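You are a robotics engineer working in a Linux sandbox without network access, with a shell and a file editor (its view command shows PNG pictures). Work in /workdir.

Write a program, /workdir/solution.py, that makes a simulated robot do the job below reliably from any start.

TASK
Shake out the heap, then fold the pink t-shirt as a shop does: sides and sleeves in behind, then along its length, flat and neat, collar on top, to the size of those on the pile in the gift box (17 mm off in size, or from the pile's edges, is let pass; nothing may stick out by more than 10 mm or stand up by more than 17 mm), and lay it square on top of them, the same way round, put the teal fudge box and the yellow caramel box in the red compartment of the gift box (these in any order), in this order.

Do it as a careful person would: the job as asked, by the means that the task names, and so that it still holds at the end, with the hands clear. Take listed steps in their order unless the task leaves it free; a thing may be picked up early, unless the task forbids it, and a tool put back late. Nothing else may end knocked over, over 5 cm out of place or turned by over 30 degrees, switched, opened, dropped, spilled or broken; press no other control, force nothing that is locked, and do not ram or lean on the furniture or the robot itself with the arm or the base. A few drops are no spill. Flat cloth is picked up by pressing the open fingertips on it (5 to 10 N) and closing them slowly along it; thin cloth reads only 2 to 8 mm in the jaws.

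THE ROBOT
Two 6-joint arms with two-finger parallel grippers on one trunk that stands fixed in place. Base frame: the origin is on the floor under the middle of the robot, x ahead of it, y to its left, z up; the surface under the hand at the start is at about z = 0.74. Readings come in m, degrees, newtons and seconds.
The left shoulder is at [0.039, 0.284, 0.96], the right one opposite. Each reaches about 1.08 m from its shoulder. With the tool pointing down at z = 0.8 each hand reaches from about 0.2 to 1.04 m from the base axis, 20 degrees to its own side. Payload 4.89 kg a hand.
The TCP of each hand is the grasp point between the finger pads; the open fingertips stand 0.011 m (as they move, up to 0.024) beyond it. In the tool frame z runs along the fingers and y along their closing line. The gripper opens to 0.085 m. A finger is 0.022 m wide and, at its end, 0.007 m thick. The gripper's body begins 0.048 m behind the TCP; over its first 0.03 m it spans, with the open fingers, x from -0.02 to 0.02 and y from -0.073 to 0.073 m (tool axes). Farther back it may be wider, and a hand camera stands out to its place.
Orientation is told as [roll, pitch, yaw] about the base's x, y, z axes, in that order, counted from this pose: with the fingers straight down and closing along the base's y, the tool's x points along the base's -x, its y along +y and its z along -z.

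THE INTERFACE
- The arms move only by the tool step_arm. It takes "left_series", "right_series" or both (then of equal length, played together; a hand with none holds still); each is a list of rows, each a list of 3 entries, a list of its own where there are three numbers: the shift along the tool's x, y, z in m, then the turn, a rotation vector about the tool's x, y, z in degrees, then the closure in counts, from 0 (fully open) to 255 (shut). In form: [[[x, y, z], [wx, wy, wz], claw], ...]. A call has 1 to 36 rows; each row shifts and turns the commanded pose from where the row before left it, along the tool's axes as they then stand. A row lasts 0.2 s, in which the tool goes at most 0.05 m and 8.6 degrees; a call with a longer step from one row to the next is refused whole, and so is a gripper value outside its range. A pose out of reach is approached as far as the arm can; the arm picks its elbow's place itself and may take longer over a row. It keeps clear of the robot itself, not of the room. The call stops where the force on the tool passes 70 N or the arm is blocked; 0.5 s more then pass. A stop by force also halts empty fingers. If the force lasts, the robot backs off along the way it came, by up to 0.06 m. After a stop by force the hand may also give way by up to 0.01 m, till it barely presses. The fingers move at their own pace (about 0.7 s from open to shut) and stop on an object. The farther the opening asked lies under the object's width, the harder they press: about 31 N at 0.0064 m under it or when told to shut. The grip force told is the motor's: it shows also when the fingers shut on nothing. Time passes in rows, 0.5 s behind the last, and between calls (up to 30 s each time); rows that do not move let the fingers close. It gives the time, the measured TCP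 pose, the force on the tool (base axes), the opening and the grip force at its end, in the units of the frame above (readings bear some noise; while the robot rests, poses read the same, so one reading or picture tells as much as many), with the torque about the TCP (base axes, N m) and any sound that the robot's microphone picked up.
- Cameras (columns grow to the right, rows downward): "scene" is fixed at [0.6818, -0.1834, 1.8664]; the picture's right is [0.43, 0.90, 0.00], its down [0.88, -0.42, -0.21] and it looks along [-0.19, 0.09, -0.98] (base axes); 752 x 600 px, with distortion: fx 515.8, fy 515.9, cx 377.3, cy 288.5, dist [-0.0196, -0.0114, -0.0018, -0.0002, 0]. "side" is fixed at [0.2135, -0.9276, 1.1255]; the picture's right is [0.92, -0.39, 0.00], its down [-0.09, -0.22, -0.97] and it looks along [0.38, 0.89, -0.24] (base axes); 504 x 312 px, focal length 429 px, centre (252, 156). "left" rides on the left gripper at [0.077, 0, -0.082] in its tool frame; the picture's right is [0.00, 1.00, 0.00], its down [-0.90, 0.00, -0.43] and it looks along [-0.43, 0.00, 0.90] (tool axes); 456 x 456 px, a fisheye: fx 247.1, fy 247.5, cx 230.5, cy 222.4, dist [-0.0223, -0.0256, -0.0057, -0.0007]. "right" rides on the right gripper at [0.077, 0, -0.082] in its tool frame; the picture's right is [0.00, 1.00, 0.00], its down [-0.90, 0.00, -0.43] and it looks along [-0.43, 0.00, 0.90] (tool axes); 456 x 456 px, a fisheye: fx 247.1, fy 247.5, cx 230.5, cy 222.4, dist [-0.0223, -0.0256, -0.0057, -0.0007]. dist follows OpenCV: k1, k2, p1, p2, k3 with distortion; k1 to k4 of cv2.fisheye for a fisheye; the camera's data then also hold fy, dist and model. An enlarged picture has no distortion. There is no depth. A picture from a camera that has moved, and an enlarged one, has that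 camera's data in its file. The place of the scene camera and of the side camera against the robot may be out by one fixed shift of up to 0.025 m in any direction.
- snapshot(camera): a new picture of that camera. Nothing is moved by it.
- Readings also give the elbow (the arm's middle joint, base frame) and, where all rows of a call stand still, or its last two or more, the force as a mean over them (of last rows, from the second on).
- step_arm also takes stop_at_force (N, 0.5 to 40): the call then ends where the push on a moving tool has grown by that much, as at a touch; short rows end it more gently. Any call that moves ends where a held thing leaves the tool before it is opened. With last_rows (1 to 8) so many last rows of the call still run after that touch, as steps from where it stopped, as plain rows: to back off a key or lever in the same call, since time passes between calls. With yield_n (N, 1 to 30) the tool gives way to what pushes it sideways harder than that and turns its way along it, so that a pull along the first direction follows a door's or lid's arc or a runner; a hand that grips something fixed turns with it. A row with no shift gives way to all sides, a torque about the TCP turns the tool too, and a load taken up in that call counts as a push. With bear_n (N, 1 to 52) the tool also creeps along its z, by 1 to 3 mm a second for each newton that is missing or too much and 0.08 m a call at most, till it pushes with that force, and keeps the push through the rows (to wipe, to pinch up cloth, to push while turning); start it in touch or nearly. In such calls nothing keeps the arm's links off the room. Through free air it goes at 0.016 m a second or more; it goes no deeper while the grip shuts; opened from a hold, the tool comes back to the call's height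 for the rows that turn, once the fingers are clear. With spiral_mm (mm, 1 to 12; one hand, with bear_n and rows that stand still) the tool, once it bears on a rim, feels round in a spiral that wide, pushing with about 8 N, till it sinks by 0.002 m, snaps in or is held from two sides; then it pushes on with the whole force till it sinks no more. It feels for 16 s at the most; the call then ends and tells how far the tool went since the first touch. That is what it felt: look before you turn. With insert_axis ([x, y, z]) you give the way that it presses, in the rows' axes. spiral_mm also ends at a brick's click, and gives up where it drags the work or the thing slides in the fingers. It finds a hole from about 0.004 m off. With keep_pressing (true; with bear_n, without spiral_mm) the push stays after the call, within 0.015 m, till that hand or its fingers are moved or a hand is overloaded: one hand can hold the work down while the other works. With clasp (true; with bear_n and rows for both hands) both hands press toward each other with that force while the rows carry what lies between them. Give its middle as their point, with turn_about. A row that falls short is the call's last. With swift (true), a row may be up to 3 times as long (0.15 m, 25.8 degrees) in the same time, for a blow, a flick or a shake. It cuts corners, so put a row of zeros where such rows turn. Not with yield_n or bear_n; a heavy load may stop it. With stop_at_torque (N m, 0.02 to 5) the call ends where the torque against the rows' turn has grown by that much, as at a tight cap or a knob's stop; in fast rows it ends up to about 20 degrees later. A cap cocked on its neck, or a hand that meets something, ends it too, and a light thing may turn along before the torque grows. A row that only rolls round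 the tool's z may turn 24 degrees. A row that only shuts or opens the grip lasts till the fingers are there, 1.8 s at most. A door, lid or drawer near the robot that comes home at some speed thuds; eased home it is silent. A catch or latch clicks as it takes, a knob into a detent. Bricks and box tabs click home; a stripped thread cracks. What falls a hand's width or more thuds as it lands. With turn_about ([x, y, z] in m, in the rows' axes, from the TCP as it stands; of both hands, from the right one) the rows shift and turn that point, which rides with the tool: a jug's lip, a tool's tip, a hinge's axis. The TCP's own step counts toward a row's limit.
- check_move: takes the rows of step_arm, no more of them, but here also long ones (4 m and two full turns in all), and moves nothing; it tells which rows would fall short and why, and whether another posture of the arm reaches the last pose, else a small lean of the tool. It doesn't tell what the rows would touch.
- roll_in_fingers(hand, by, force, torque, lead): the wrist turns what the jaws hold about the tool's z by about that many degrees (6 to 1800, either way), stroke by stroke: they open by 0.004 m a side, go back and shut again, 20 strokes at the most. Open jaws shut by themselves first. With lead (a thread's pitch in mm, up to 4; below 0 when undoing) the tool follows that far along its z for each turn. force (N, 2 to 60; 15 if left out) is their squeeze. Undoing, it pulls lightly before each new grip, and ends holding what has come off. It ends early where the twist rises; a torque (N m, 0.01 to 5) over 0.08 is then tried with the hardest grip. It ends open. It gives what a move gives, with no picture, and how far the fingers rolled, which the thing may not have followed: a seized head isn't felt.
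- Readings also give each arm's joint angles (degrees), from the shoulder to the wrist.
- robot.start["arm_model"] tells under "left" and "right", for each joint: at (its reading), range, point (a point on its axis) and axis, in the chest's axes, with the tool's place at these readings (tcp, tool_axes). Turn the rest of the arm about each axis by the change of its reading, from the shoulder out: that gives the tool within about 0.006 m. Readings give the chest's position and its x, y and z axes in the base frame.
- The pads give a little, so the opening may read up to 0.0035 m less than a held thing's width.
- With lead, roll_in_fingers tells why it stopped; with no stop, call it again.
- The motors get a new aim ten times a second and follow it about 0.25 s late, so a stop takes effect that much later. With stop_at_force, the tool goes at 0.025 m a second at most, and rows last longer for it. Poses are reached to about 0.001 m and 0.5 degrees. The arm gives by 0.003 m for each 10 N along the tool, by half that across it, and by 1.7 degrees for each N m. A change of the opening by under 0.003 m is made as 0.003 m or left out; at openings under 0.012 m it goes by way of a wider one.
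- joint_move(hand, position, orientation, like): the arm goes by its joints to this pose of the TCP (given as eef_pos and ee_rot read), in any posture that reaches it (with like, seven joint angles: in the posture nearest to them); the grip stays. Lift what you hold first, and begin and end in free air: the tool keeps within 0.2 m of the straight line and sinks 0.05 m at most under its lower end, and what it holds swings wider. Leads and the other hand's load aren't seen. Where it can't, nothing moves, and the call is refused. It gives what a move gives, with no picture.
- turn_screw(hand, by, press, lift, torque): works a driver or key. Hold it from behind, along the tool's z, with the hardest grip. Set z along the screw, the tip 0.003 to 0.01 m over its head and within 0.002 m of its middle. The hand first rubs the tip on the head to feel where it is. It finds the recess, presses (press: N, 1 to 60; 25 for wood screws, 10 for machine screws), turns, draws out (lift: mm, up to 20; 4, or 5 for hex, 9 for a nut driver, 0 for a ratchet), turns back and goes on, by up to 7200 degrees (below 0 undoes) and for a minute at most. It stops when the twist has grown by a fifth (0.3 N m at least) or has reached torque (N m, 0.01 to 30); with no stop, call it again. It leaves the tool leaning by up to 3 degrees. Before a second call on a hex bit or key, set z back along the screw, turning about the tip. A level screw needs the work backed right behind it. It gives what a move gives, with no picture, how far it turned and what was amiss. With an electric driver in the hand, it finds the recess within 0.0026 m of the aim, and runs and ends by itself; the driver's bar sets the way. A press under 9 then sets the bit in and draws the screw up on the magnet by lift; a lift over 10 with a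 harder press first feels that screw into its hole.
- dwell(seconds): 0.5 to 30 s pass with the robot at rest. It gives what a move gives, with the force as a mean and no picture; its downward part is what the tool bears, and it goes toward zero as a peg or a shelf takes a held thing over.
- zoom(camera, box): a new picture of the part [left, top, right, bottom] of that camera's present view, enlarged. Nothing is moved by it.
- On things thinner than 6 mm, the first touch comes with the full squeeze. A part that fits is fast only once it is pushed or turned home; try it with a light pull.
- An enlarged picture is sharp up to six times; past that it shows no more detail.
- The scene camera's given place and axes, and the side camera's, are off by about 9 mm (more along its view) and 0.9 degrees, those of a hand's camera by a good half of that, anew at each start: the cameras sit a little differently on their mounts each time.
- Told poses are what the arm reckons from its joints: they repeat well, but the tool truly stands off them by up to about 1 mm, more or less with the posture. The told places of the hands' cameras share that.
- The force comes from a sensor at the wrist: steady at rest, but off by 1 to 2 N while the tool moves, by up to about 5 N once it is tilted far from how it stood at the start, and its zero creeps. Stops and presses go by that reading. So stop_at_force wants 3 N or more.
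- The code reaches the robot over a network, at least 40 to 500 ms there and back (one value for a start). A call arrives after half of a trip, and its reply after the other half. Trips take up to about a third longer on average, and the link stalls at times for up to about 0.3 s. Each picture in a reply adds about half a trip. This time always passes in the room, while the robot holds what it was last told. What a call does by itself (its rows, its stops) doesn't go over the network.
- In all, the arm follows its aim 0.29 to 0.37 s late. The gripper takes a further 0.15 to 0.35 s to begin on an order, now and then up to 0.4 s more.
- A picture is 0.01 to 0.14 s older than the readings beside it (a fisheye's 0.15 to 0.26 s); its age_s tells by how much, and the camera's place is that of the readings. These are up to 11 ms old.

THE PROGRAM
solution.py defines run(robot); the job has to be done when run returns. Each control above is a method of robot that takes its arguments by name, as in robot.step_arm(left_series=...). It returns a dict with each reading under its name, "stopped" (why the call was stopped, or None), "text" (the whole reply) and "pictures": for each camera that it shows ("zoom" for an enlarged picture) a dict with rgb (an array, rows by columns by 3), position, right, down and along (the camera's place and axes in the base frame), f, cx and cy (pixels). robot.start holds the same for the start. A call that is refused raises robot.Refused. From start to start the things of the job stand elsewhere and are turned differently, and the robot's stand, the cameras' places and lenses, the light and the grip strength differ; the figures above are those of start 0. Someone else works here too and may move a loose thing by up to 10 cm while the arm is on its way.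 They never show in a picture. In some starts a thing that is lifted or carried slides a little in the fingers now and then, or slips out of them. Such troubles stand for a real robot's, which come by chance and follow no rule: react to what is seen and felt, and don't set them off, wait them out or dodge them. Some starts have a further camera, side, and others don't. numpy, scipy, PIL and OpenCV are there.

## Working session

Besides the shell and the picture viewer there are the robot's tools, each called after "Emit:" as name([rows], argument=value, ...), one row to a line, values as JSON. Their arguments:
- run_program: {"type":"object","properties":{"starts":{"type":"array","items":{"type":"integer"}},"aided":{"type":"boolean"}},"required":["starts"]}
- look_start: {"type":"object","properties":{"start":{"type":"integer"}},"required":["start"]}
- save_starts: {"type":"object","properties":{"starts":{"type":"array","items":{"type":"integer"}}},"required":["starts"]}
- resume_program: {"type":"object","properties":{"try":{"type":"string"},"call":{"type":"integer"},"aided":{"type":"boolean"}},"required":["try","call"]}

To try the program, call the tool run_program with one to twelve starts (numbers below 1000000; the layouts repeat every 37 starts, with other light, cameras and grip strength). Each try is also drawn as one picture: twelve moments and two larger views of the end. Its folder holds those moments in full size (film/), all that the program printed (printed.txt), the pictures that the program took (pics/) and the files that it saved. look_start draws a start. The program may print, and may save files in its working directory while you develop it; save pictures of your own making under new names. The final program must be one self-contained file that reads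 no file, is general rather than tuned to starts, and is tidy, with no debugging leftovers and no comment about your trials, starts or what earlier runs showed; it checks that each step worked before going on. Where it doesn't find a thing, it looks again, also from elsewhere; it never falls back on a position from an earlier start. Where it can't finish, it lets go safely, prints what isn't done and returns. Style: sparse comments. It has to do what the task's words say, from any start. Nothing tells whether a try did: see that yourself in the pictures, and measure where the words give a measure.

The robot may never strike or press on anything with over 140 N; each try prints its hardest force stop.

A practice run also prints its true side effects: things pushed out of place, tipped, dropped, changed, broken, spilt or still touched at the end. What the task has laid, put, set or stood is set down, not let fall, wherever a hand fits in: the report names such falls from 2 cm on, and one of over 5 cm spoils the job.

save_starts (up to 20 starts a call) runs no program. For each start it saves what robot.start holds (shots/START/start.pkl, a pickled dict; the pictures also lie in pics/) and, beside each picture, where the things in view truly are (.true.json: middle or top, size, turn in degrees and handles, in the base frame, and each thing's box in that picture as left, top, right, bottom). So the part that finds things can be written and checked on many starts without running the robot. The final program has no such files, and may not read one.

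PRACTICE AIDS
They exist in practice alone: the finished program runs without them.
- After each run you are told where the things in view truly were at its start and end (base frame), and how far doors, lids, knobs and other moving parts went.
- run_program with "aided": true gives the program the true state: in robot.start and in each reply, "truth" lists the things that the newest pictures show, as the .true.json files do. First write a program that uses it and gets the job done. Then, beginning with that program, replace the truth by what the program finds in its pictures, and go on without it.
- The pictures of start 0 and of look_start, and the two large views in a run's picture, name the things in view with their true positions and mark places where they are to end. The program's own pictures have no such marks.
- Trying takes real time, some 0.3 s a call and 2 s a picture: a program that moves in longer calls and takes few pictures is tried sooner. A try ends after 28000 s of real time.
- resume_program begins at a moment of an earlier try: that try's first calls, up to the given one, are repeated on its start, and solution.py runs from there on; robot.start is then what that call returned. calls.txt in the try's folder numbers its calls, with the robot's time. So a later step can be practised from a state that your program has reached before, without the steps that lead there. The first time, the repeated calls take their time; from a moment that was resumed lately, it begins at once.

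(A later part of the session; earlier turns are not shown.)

View /workdir/dev/v.jpg

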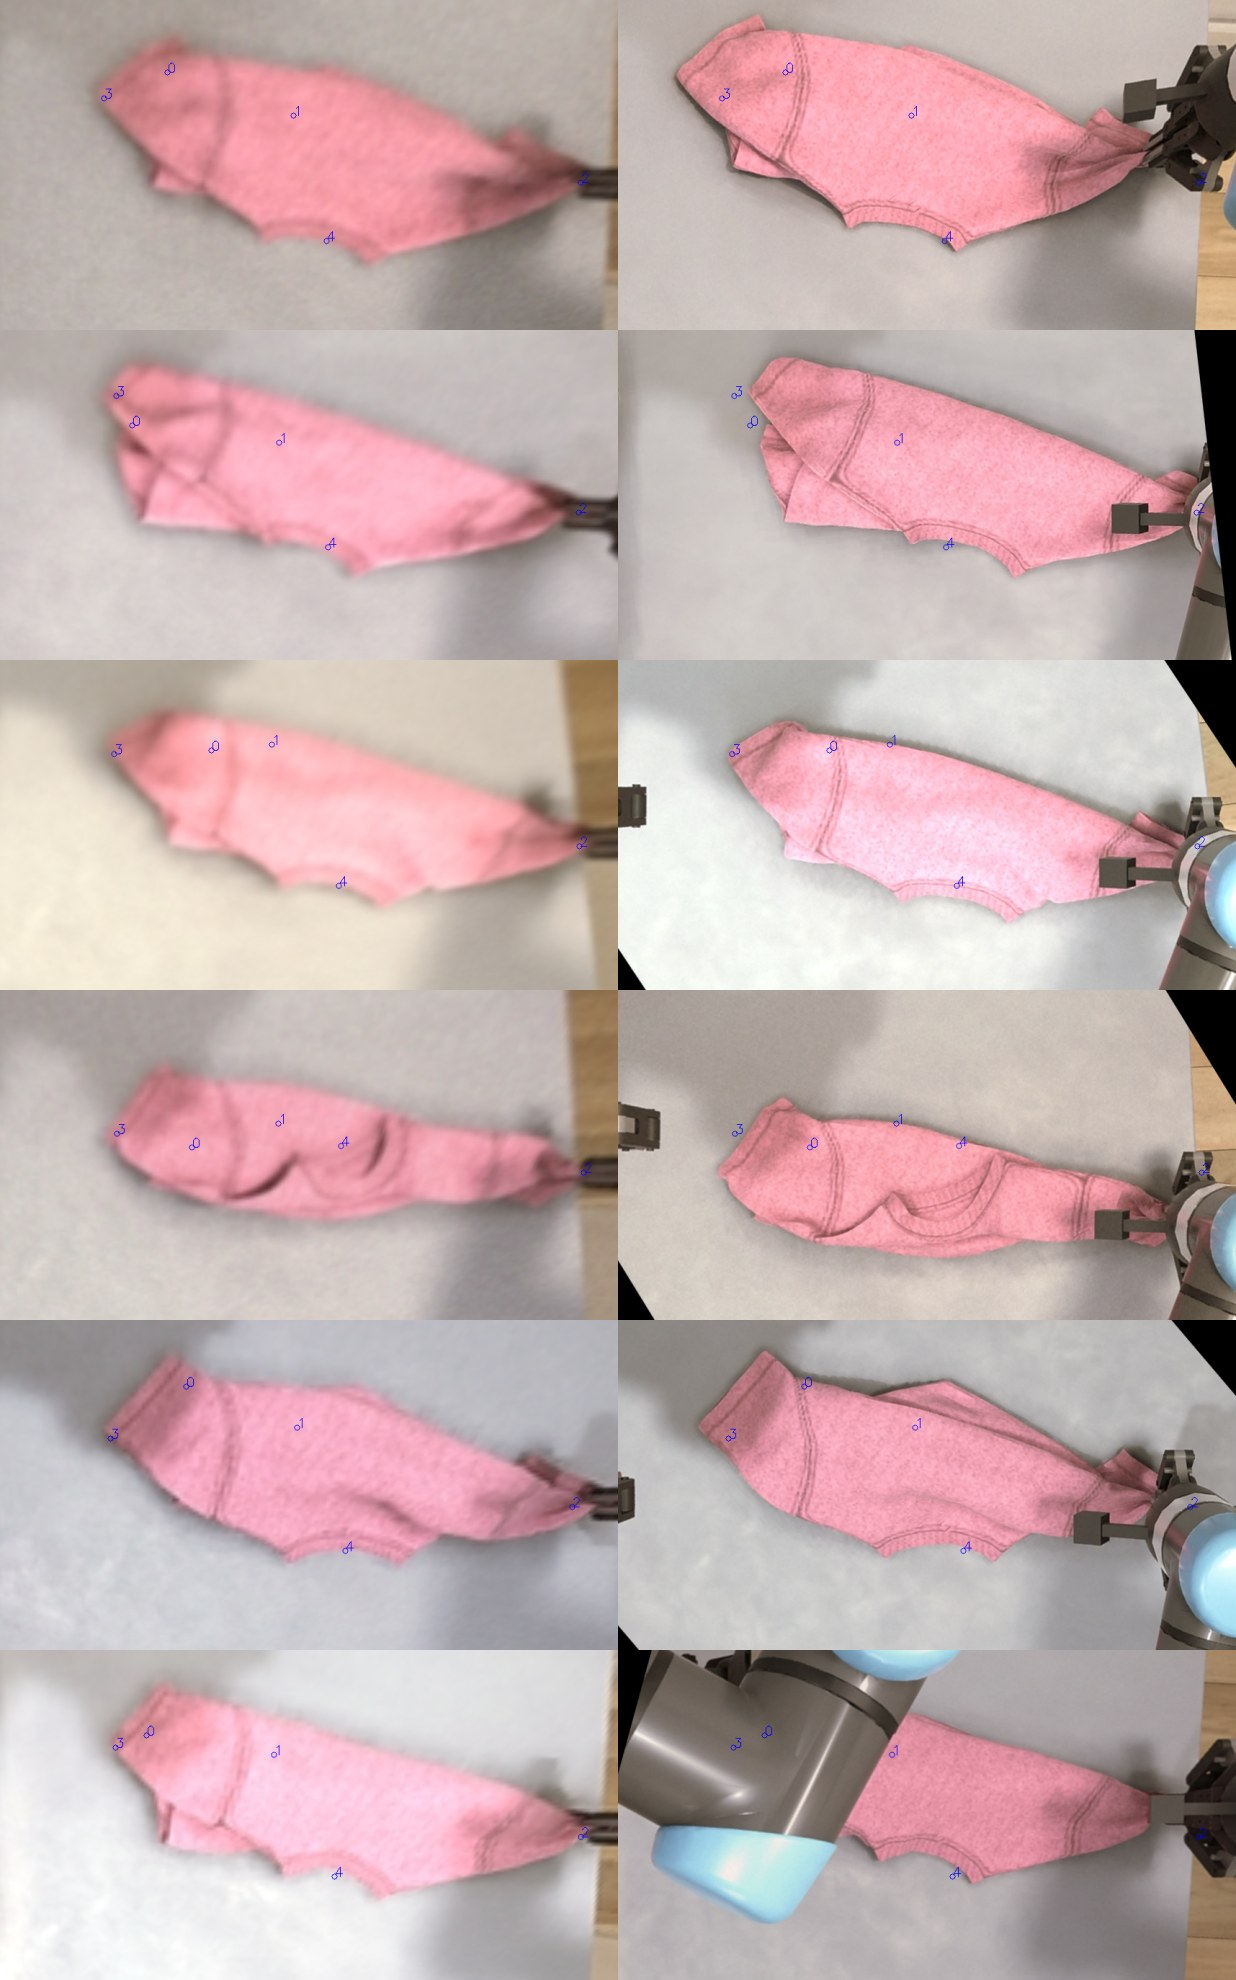

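```bash
cd /workdir; ls; ls dev src runs; cat src/10_motion.py src/20_vision.py
```

```text
dev
pics
runs
shots
solution.py
src
start0
dev:
base0.py
dbg.py
e1.py
e2.py
e3.py
e4.py
e5.py
e6.py
e7.py
fake.py
known.py
lib.py
m0.jpg
m12.jpg
m18.jpg
m6.jpg
mont.py
side.jpg
v.jpg
v2.jpg
viz.py

runs:
002_start2
003_start0
004_start10
004_start11
004_start12
004_start7
005_start1
005_start11
005_start12
005_start13
005_start3
005_start4
005_start5
005_start7
005_start9
006_start1
006_start4
007_start1
007_start3
007_start4
007_start5
007_start7
008_start1
009_start4
010_start7
011_start1
011_start11
011_start19
011_start5
011_start7
011_start9

src:
10_motion.py
20_vision.py
import time

import cv2
import numpy as np
from scipy import ndimage, optimize
from scipy.spatial import cKDTree
from scipy.spatial.transform import Rotation

HANDS = ("left", "right")
UP = np.array([0.0, 0.0, 1.0])
TOOL_DOWN = np.diag([-1.0, 1.0, -1.0])
SHUT = 255
STRETCHED = 0.806


def unit(v):
    v = np.asarray(v, float)
    return v / (np.linalg.norm(v) + 1e-12)


def norm(v):
    return float(np.linalg.norm(v))


def bearing(v):
    return float(np.degrees(np.arctan2(v[1], v[0])))


def heading(deg):
    return np.array([np.cos(np.radians(deg)), np.sin(np.radians(deg))])


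def perp(v):
    return np.array([-v[1], v[0]])


def wrap(deg, period=360.0):
    return (deg + period / 2) % period - period / 2


def claw_for(opening):
    return int(np.clip(round(SHUT * (1 - opening / 0.0852)), 0, SHUT))


def tip_length(opening):
    return 0.0239 - 2.5 * max(opening - 0.012, 0.0) ** 2


def orientation(yaw, lean):
    """Tool axes for a yaw and a lean: the way, and by how many degrees, the fingers point off the vertical."""
    tilt = Rotation.from_rotvec([lean[1], -lean[0], 0.0], degrees=True)
    return (tilt * Rotation.from_euler("z", yaw, degrees=True)).as_matrix() @ TOOL_DOWN


class Pose:
    """A waypoint; what is None stays as it is."""

    def __init__(self, p=None, yaw=None, lean=None, claw=None):
        self.p = None if p is None else np.array(p, float)
        self.lean = None if lean is None else np.array(lean, float)
        self.yaw, self.claw = yaw, claw

    def after(self, other):
        pairs = zip((self.p, self.yaw, self.lean, self.claw), (other.p, other.yaw, other.lean, other.claw))
        return Pose(*(old if new is None else new for new, old in pairs))


class Arms:
    def __init__(self, robot):
        self.robot = robot
        self.now = robot.start
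        self.claw = {h: SHUT if self.now[h + "_grasp_force"] > 5 else claw_for(self.opening(h)) for h in HANDS}
        self.base = {"left": np.array([0.06, 0.42, 0.96]), "right": np.array([0.06, -0.42, 0.96])}

    def position(self, hand):
        return np.array(self.now[hand + "_eef_pos"])

    def axes(self, hand):
        return Rotation.from_euler("xyz", self.now[hand + "_ee_rot"], degrees=True).as_matrix() @ TOOL_DOWN

    def force(self, hand):
        return np.array(self.now[hand + "_ft_force"])

    def opening(self, hand):
        return self.now[hand + "_opening"]

    def arm_bearing(self, hand, p):
        d = p[:2] - self.base[hand][:2]
        offset = np.degrees(np.arcsin(min(1.0, 0.134 / max(norm(d), 1e-6))))
        return bearing(d) + (offset if hand == "left" else -offset)

    def pose(self, hand):
        p, axes = self.position(hand), self.axes(hand)
        lean = unit(axes[:2, 2]) * np.degrees(np.arccos(np.clip(-axes[2, 2], -1, 1)))
        yaw = bearing((orientation(0, lean) @ TOOL_DOWN).T @ -axes[:, 0])
        middle = self.arm_bearing(hand, p - 0.242 * axes[:, 2])
        return Pose(p, middle + wrap(yaw - middle), lean, self.claw[hand])

    def wrist(self, hand, p, along):
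        """The wrist's three joints, from the tool back to the forearm's end, and the step from the arm's plane inward."""
        last = p - 0.242 * along
        across = np.append(perp(heading(self.arm_bearing(hand, last))), 0.0)
        inward = across * (-0.134 if hand == "left" else 0.134)
        middle = last - 0.1 * unit(np.cross(along, across))
        return last, middle, middle - inward, inward

    def span(self, hand, p, lean):
        """Distance from shoulder to wrist that a pose asks of the arm."""
        return norm(self.wrist(hand, p, orientation(0, lean)[:, 2])[2] - self.base[hand])

    def body(self, hand, p, axes):
        """Balls (x, y, z, radius) that cover an arm."""
        last, middle, first, inward = self.wrist(hand, p, axes[:, 2])
        base = self.base[hand]
        span = min(norm(first - base), 0.816)
        way = unit(first - base)
        foot = (0.425 ** 2 - 0.392 ** 2 + span ** 2) / (2 * span)
        elbow = base + foot * way + np.sqrt(max(0.425 ** 2 - foot ** 2, 0.0)) * unit(UP - way[2] * way)
        x, y, z = axes.T
        links = [(base + inward, elbow + inward, 0.06), (elbow + 1.1 * inward, elbow, 0.068), (elbow, first, 0.048),
                 (first, middle, 0.05), (middle, last + 0.2 * (last - middle), 0.048),
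                 (last - 0.02 * z, p - 0.085 * z, 0.045), (p - 0.06 * z - 0.055 * y, p - 0.06 * z + 0.055 * y, 0.024),
                 (p - 0.09 * z, p - 0.09 * z + 0.077 * x, 0.026), (p - 0.02 * y, p + 0.02 * y, 0.02)]
        steps = np.linspace(0, 1, 9)[:, None]
        return np.vstack([np.c_[a + steps * (b - a), np.full(len(steps), r)] for a, b, r in links])

    def gap(self, tools):
        """The least room between the two arms, for a place and axes of each tool."""
        a, b = (self.body(h, *tools[h]) for h in HANDS)
        return float((np.linalg.norm(a[:, None, :3] - b[None, :, :3], axis=-1) - a[:, None, 3] - b[None, :, 3]).min())

    def reaching(self, hand, p, lean=(0.0, 0.0)):
        """The lean nearest to the given one with which the arm reaches p."""
        lean = np.array(lean, float)
        if self.span(hand, p, lean) <= STRETCHED:
            return lean
        far = 80.0 * unit(p[:2] - self.base[hand][:2])
        low, high = 0.0, 1.0
        for _ in range(9):
            mid = (low + high) / 2
            low, high = (low, mid) if self.span(hand, p, lean + mid * (far - lean)) <= STRETCHED else (mid, high)
        return lean + high * (far - lean)

    def rows(self, ways, step, turn):
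        at = {h: self.pose(h) for h in ways}
        state = {h: (self.position(h) - self.give(h), self.axes(h)) for h in ways}
        series = {h: [] for h in ways}
        for i in range(max(len(w) for w in ways.values())):
            goal = {h: w[i].after(at[h]) if i < len(w) else at[h] for h, w in ways.items()}
            ends = {h: [self.reaching(h, q.p, q.lean) for q in (at[h], goal[h])] for h in ways}
            count = max(max(norm(goal[h].p - at[h].p) / step,
                            np.hypot(goal[h].yaw - at[h].yaw, norm(ends[h][1] - ends[h][0])) / turn) for h in ways)
            count = max(1, int(np.ceil(count - 1e-6)))
            for k in range(1, count + 1):
                t, targets = k / count, {}
                for h in ways:
                    p = at[h].p + t * (goal[h].p - at[h].p)
                    lean = self.reaching(h, p, ends[h][0] + t * (ends[h][1] - ends[h][0]))
                    targets[h] = (p, orientation(at[h].yaw + t * (goal[h].yaw - at[h].yaw), lean))
                self.append_rows(series, state, targets, {h: goal[h].claw for h in ways}, max(step, 0.048), max(turn, 8.2))
            at = goal
        return series

    @staticmethod
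    def append_rows(series, state, targets, claws, longest, widest):
        turns = {h: Rotation.from_matrix(state[h][1].T @ axes) for h, (_, axes) in targets.items()}
        parts = max(max(norm(p - state[h][0]) / longest, np.degrees(turns[h].magnitude()) / widest)
                    for h, (p, _) in targets.items())
        parts = max(1, int(np.ceil(parts - 0.03)))
        for h, (p, _) in targets.items():
            shift, turn = (p - state[h][0]) / parts, turns[h].as_rotvec(degrees=True) / parts
            for _ in range(parts):
                here, axes = state[h]
                series[h].append([(axes.T @ shift).tolist(), turn.tolist(), int(claws[h])])
                state[h] = (here + shift, axes @ Rotation.from_rotvec(turn, degrees=True).as_matrix())

    def give(self, hand):
        """How far a push from below holds the tool off its commanded place."""
        push = self.force(hand)[2]
        return UP * 0.0003 * push if push > 3 and self.axes(hand)[2, 2] < -0.8 else np.zeros(3)

    def play(self, series, **options):
        """Runs rows; False where a stop or the reach cut them short."""
        for first in range(0, len(next(iter(series.values()))), 36):
            part = {h: rows[first:first + 36] for h, rows in series.items()}
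            self.now = self.robot.step_arm(**{h + "_series": rows for h, rows in part.items()}, **options)
            self.claw.update({h: rows[-1][2] for h, rows in part.items()})
            if self.now["stopped"] or "out of reach" in self.now["text"]:
                return False
        return True

    def go(self, ways, step=0.048, turn=8.0, **options):
        """Leads the hands through their waypoints, in step with each other."""
        ways = {h: w if isinstance(w, list) else [w] for h, w in ways.items()}
        if step > 0.048 or turn > 8.2:
            options["swift"] = True
        return self.play(self.rows(ways, step, turn), **options)

    def work_claws(self, hands, claws, **options):
        return self.play({h: [[[0, 0, 0], [0, 0, 0], c] for c in claws] for h in hands}, **options)


class View:
    """A picture with the camera that took it."""

    def __init__(self, picture, mount=None):
        self.rgb = np.asarray(picture["rgb"])
        self.position = np.array(picture["position"], float)
        self.axes = np.array([picture[k] for k in ("right", "down", "along")], float).T
        self.focal = np.array([picture["f"], picture.get("fy", picture["f"])], float)
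        self.centre = np.array([picture["cx"], picture["cy"]], float)
        self.model, self.dist = picture.get("model"), picture.get("dist")

    def project(self, points):
        x, y, z = np.moveaxis((np.asarray(points, float) - self.position) @ self.axes, -1, 0)
        if self.model == "fisheye":
            r = np.hypot(x, y) + 1e-12
            angle = np.minimum(np.arctan2(r, z), 1.3)
            scale = angle * np.polyval([*self.dist[::-1], 1.0], angle ** 2) / r
            return np.stack([x * scale, y * scale], -1) * self.focal + self.centre
        x, y = x / np.maximum(z, 1e-3), y / np.maximum(z, 1e-3)
        if self.dist is not None:
            k1, k2, p1, p2, k3 = self.dist
            r2 = np.minimum(x * x + y * y, 1.5)
            scale = 1 + r2 * (k1 + r2 * (k2 + r2 * k3))
            x, y = x * scale + 2 * p1 * x * y + p2 * (r2 + 2 * x * x), y * scale + p1 * (r2 + 2 * y * y) + 2 * p2 * x * y
        return np.stack([x, y], -1) * self.focal + self.centre

    def plan(self, grid, z):
        """The picture as seen from straight above, true for what lies at height z; black where it has nothing."""
        at = self.project(grid.points(z)).astype(np.float32)
        return cv2.remap(self.rgb, at[..., 0], at[..., 1], cv2.INTER_LINEAR)


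class Grid:
    """A map of the table: rows run against the heading, columns to its right."""

    def __init__(self, centre, half, cell, yaw=0.0):
        self.centre, self.cell = np.array(centre[:2], float), cell
        self.shape = tuple(int(round(2 * h / cell)) + 1 for h in np.broadcast_to(half, 2))
        self.axes = -np.array([perp(heading(yaw)), heading(yaw)])
        self.middle = (np.array(self.shape[::-1]) - 1) / 2

    def place(self, pixels):
        return self.centre + (np.asarray(pixels, float) - self.middle) @ self.axes * self.cell

    def pixel(self, places):
        return (np.asarray(places, float)[..., :2] - self.centre) @ self.axes.T / self.cell + self.middle

    def points(self, z):
        rows, columns = np.mgrid[:self.shape[0], :self.shape[1]]
        return np.dstack([self.place(np.dstack([columns, rows])), np.broadcast_to(z, self.shape)])


def tints(rgb):
    """Log ratios red to green and blue to green, counted from the grey that most of the picture has."""
    logs = np.log(cv2.GaussianBlur(rgb.astype(np.float32), (0, 0), 0.8) + 8.0)
    red, blue = logs[..., 0] - logs[..., 1], logs[..., 2] - logs[..., 1]
    grey = (np.abs(red) < 0.15) & (blue > -0.15) & (blue < 0.25) & (rgb[..., 1] > 70) & (rgb.max(-1) < 250)
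    if grey.sum() > 200:
        red, blue = red - np.median(red[grey]), blue - np.median(blue[grey])
    return red, blue


def largest(mask):
    labels, count = ndimage.label(mask)
    return labels == 1 + np.argmax(np.bincount(labels.ravel())[1:]) if count else mask


def disc(radius):
    size = 2 * int(round(radius)) + 1
    return cv2.getStructuringElement(cv2.MORPH_ELLIPSE, (size, size))


def opened(mask, radius):
    return cv2.morphologyEx(mask.astype(np.uint8), cv2.MORPH_OPEN, disc(radius)) > 0


def closed(mask, radius):
    return cv2.morphologyEx(mask.astype(np.uint8), cv2.MORPH_CLOSE, disc(radius)) > 0


def pink(rgb):
    red, blue = tints(rgb)
    washed = (rgb[..., 0] >= 250) & (red > 0.07)
    return ((red > 0.19) | washed) & (blue > -0.04) & (red < 0.62) & (rgb[..., 0] > 45)


def outline(mask, grid):
    contours = cv2.findContours(mask.astype(np.uint8), cv2.RETR_EXTERNAL, cv2.CHAIN_APPROX_NONE)[0]
    return grid.place(max(contours, key=cv2.contourArea)[:, 0]) if contours else np.zeros((0, 2))
```

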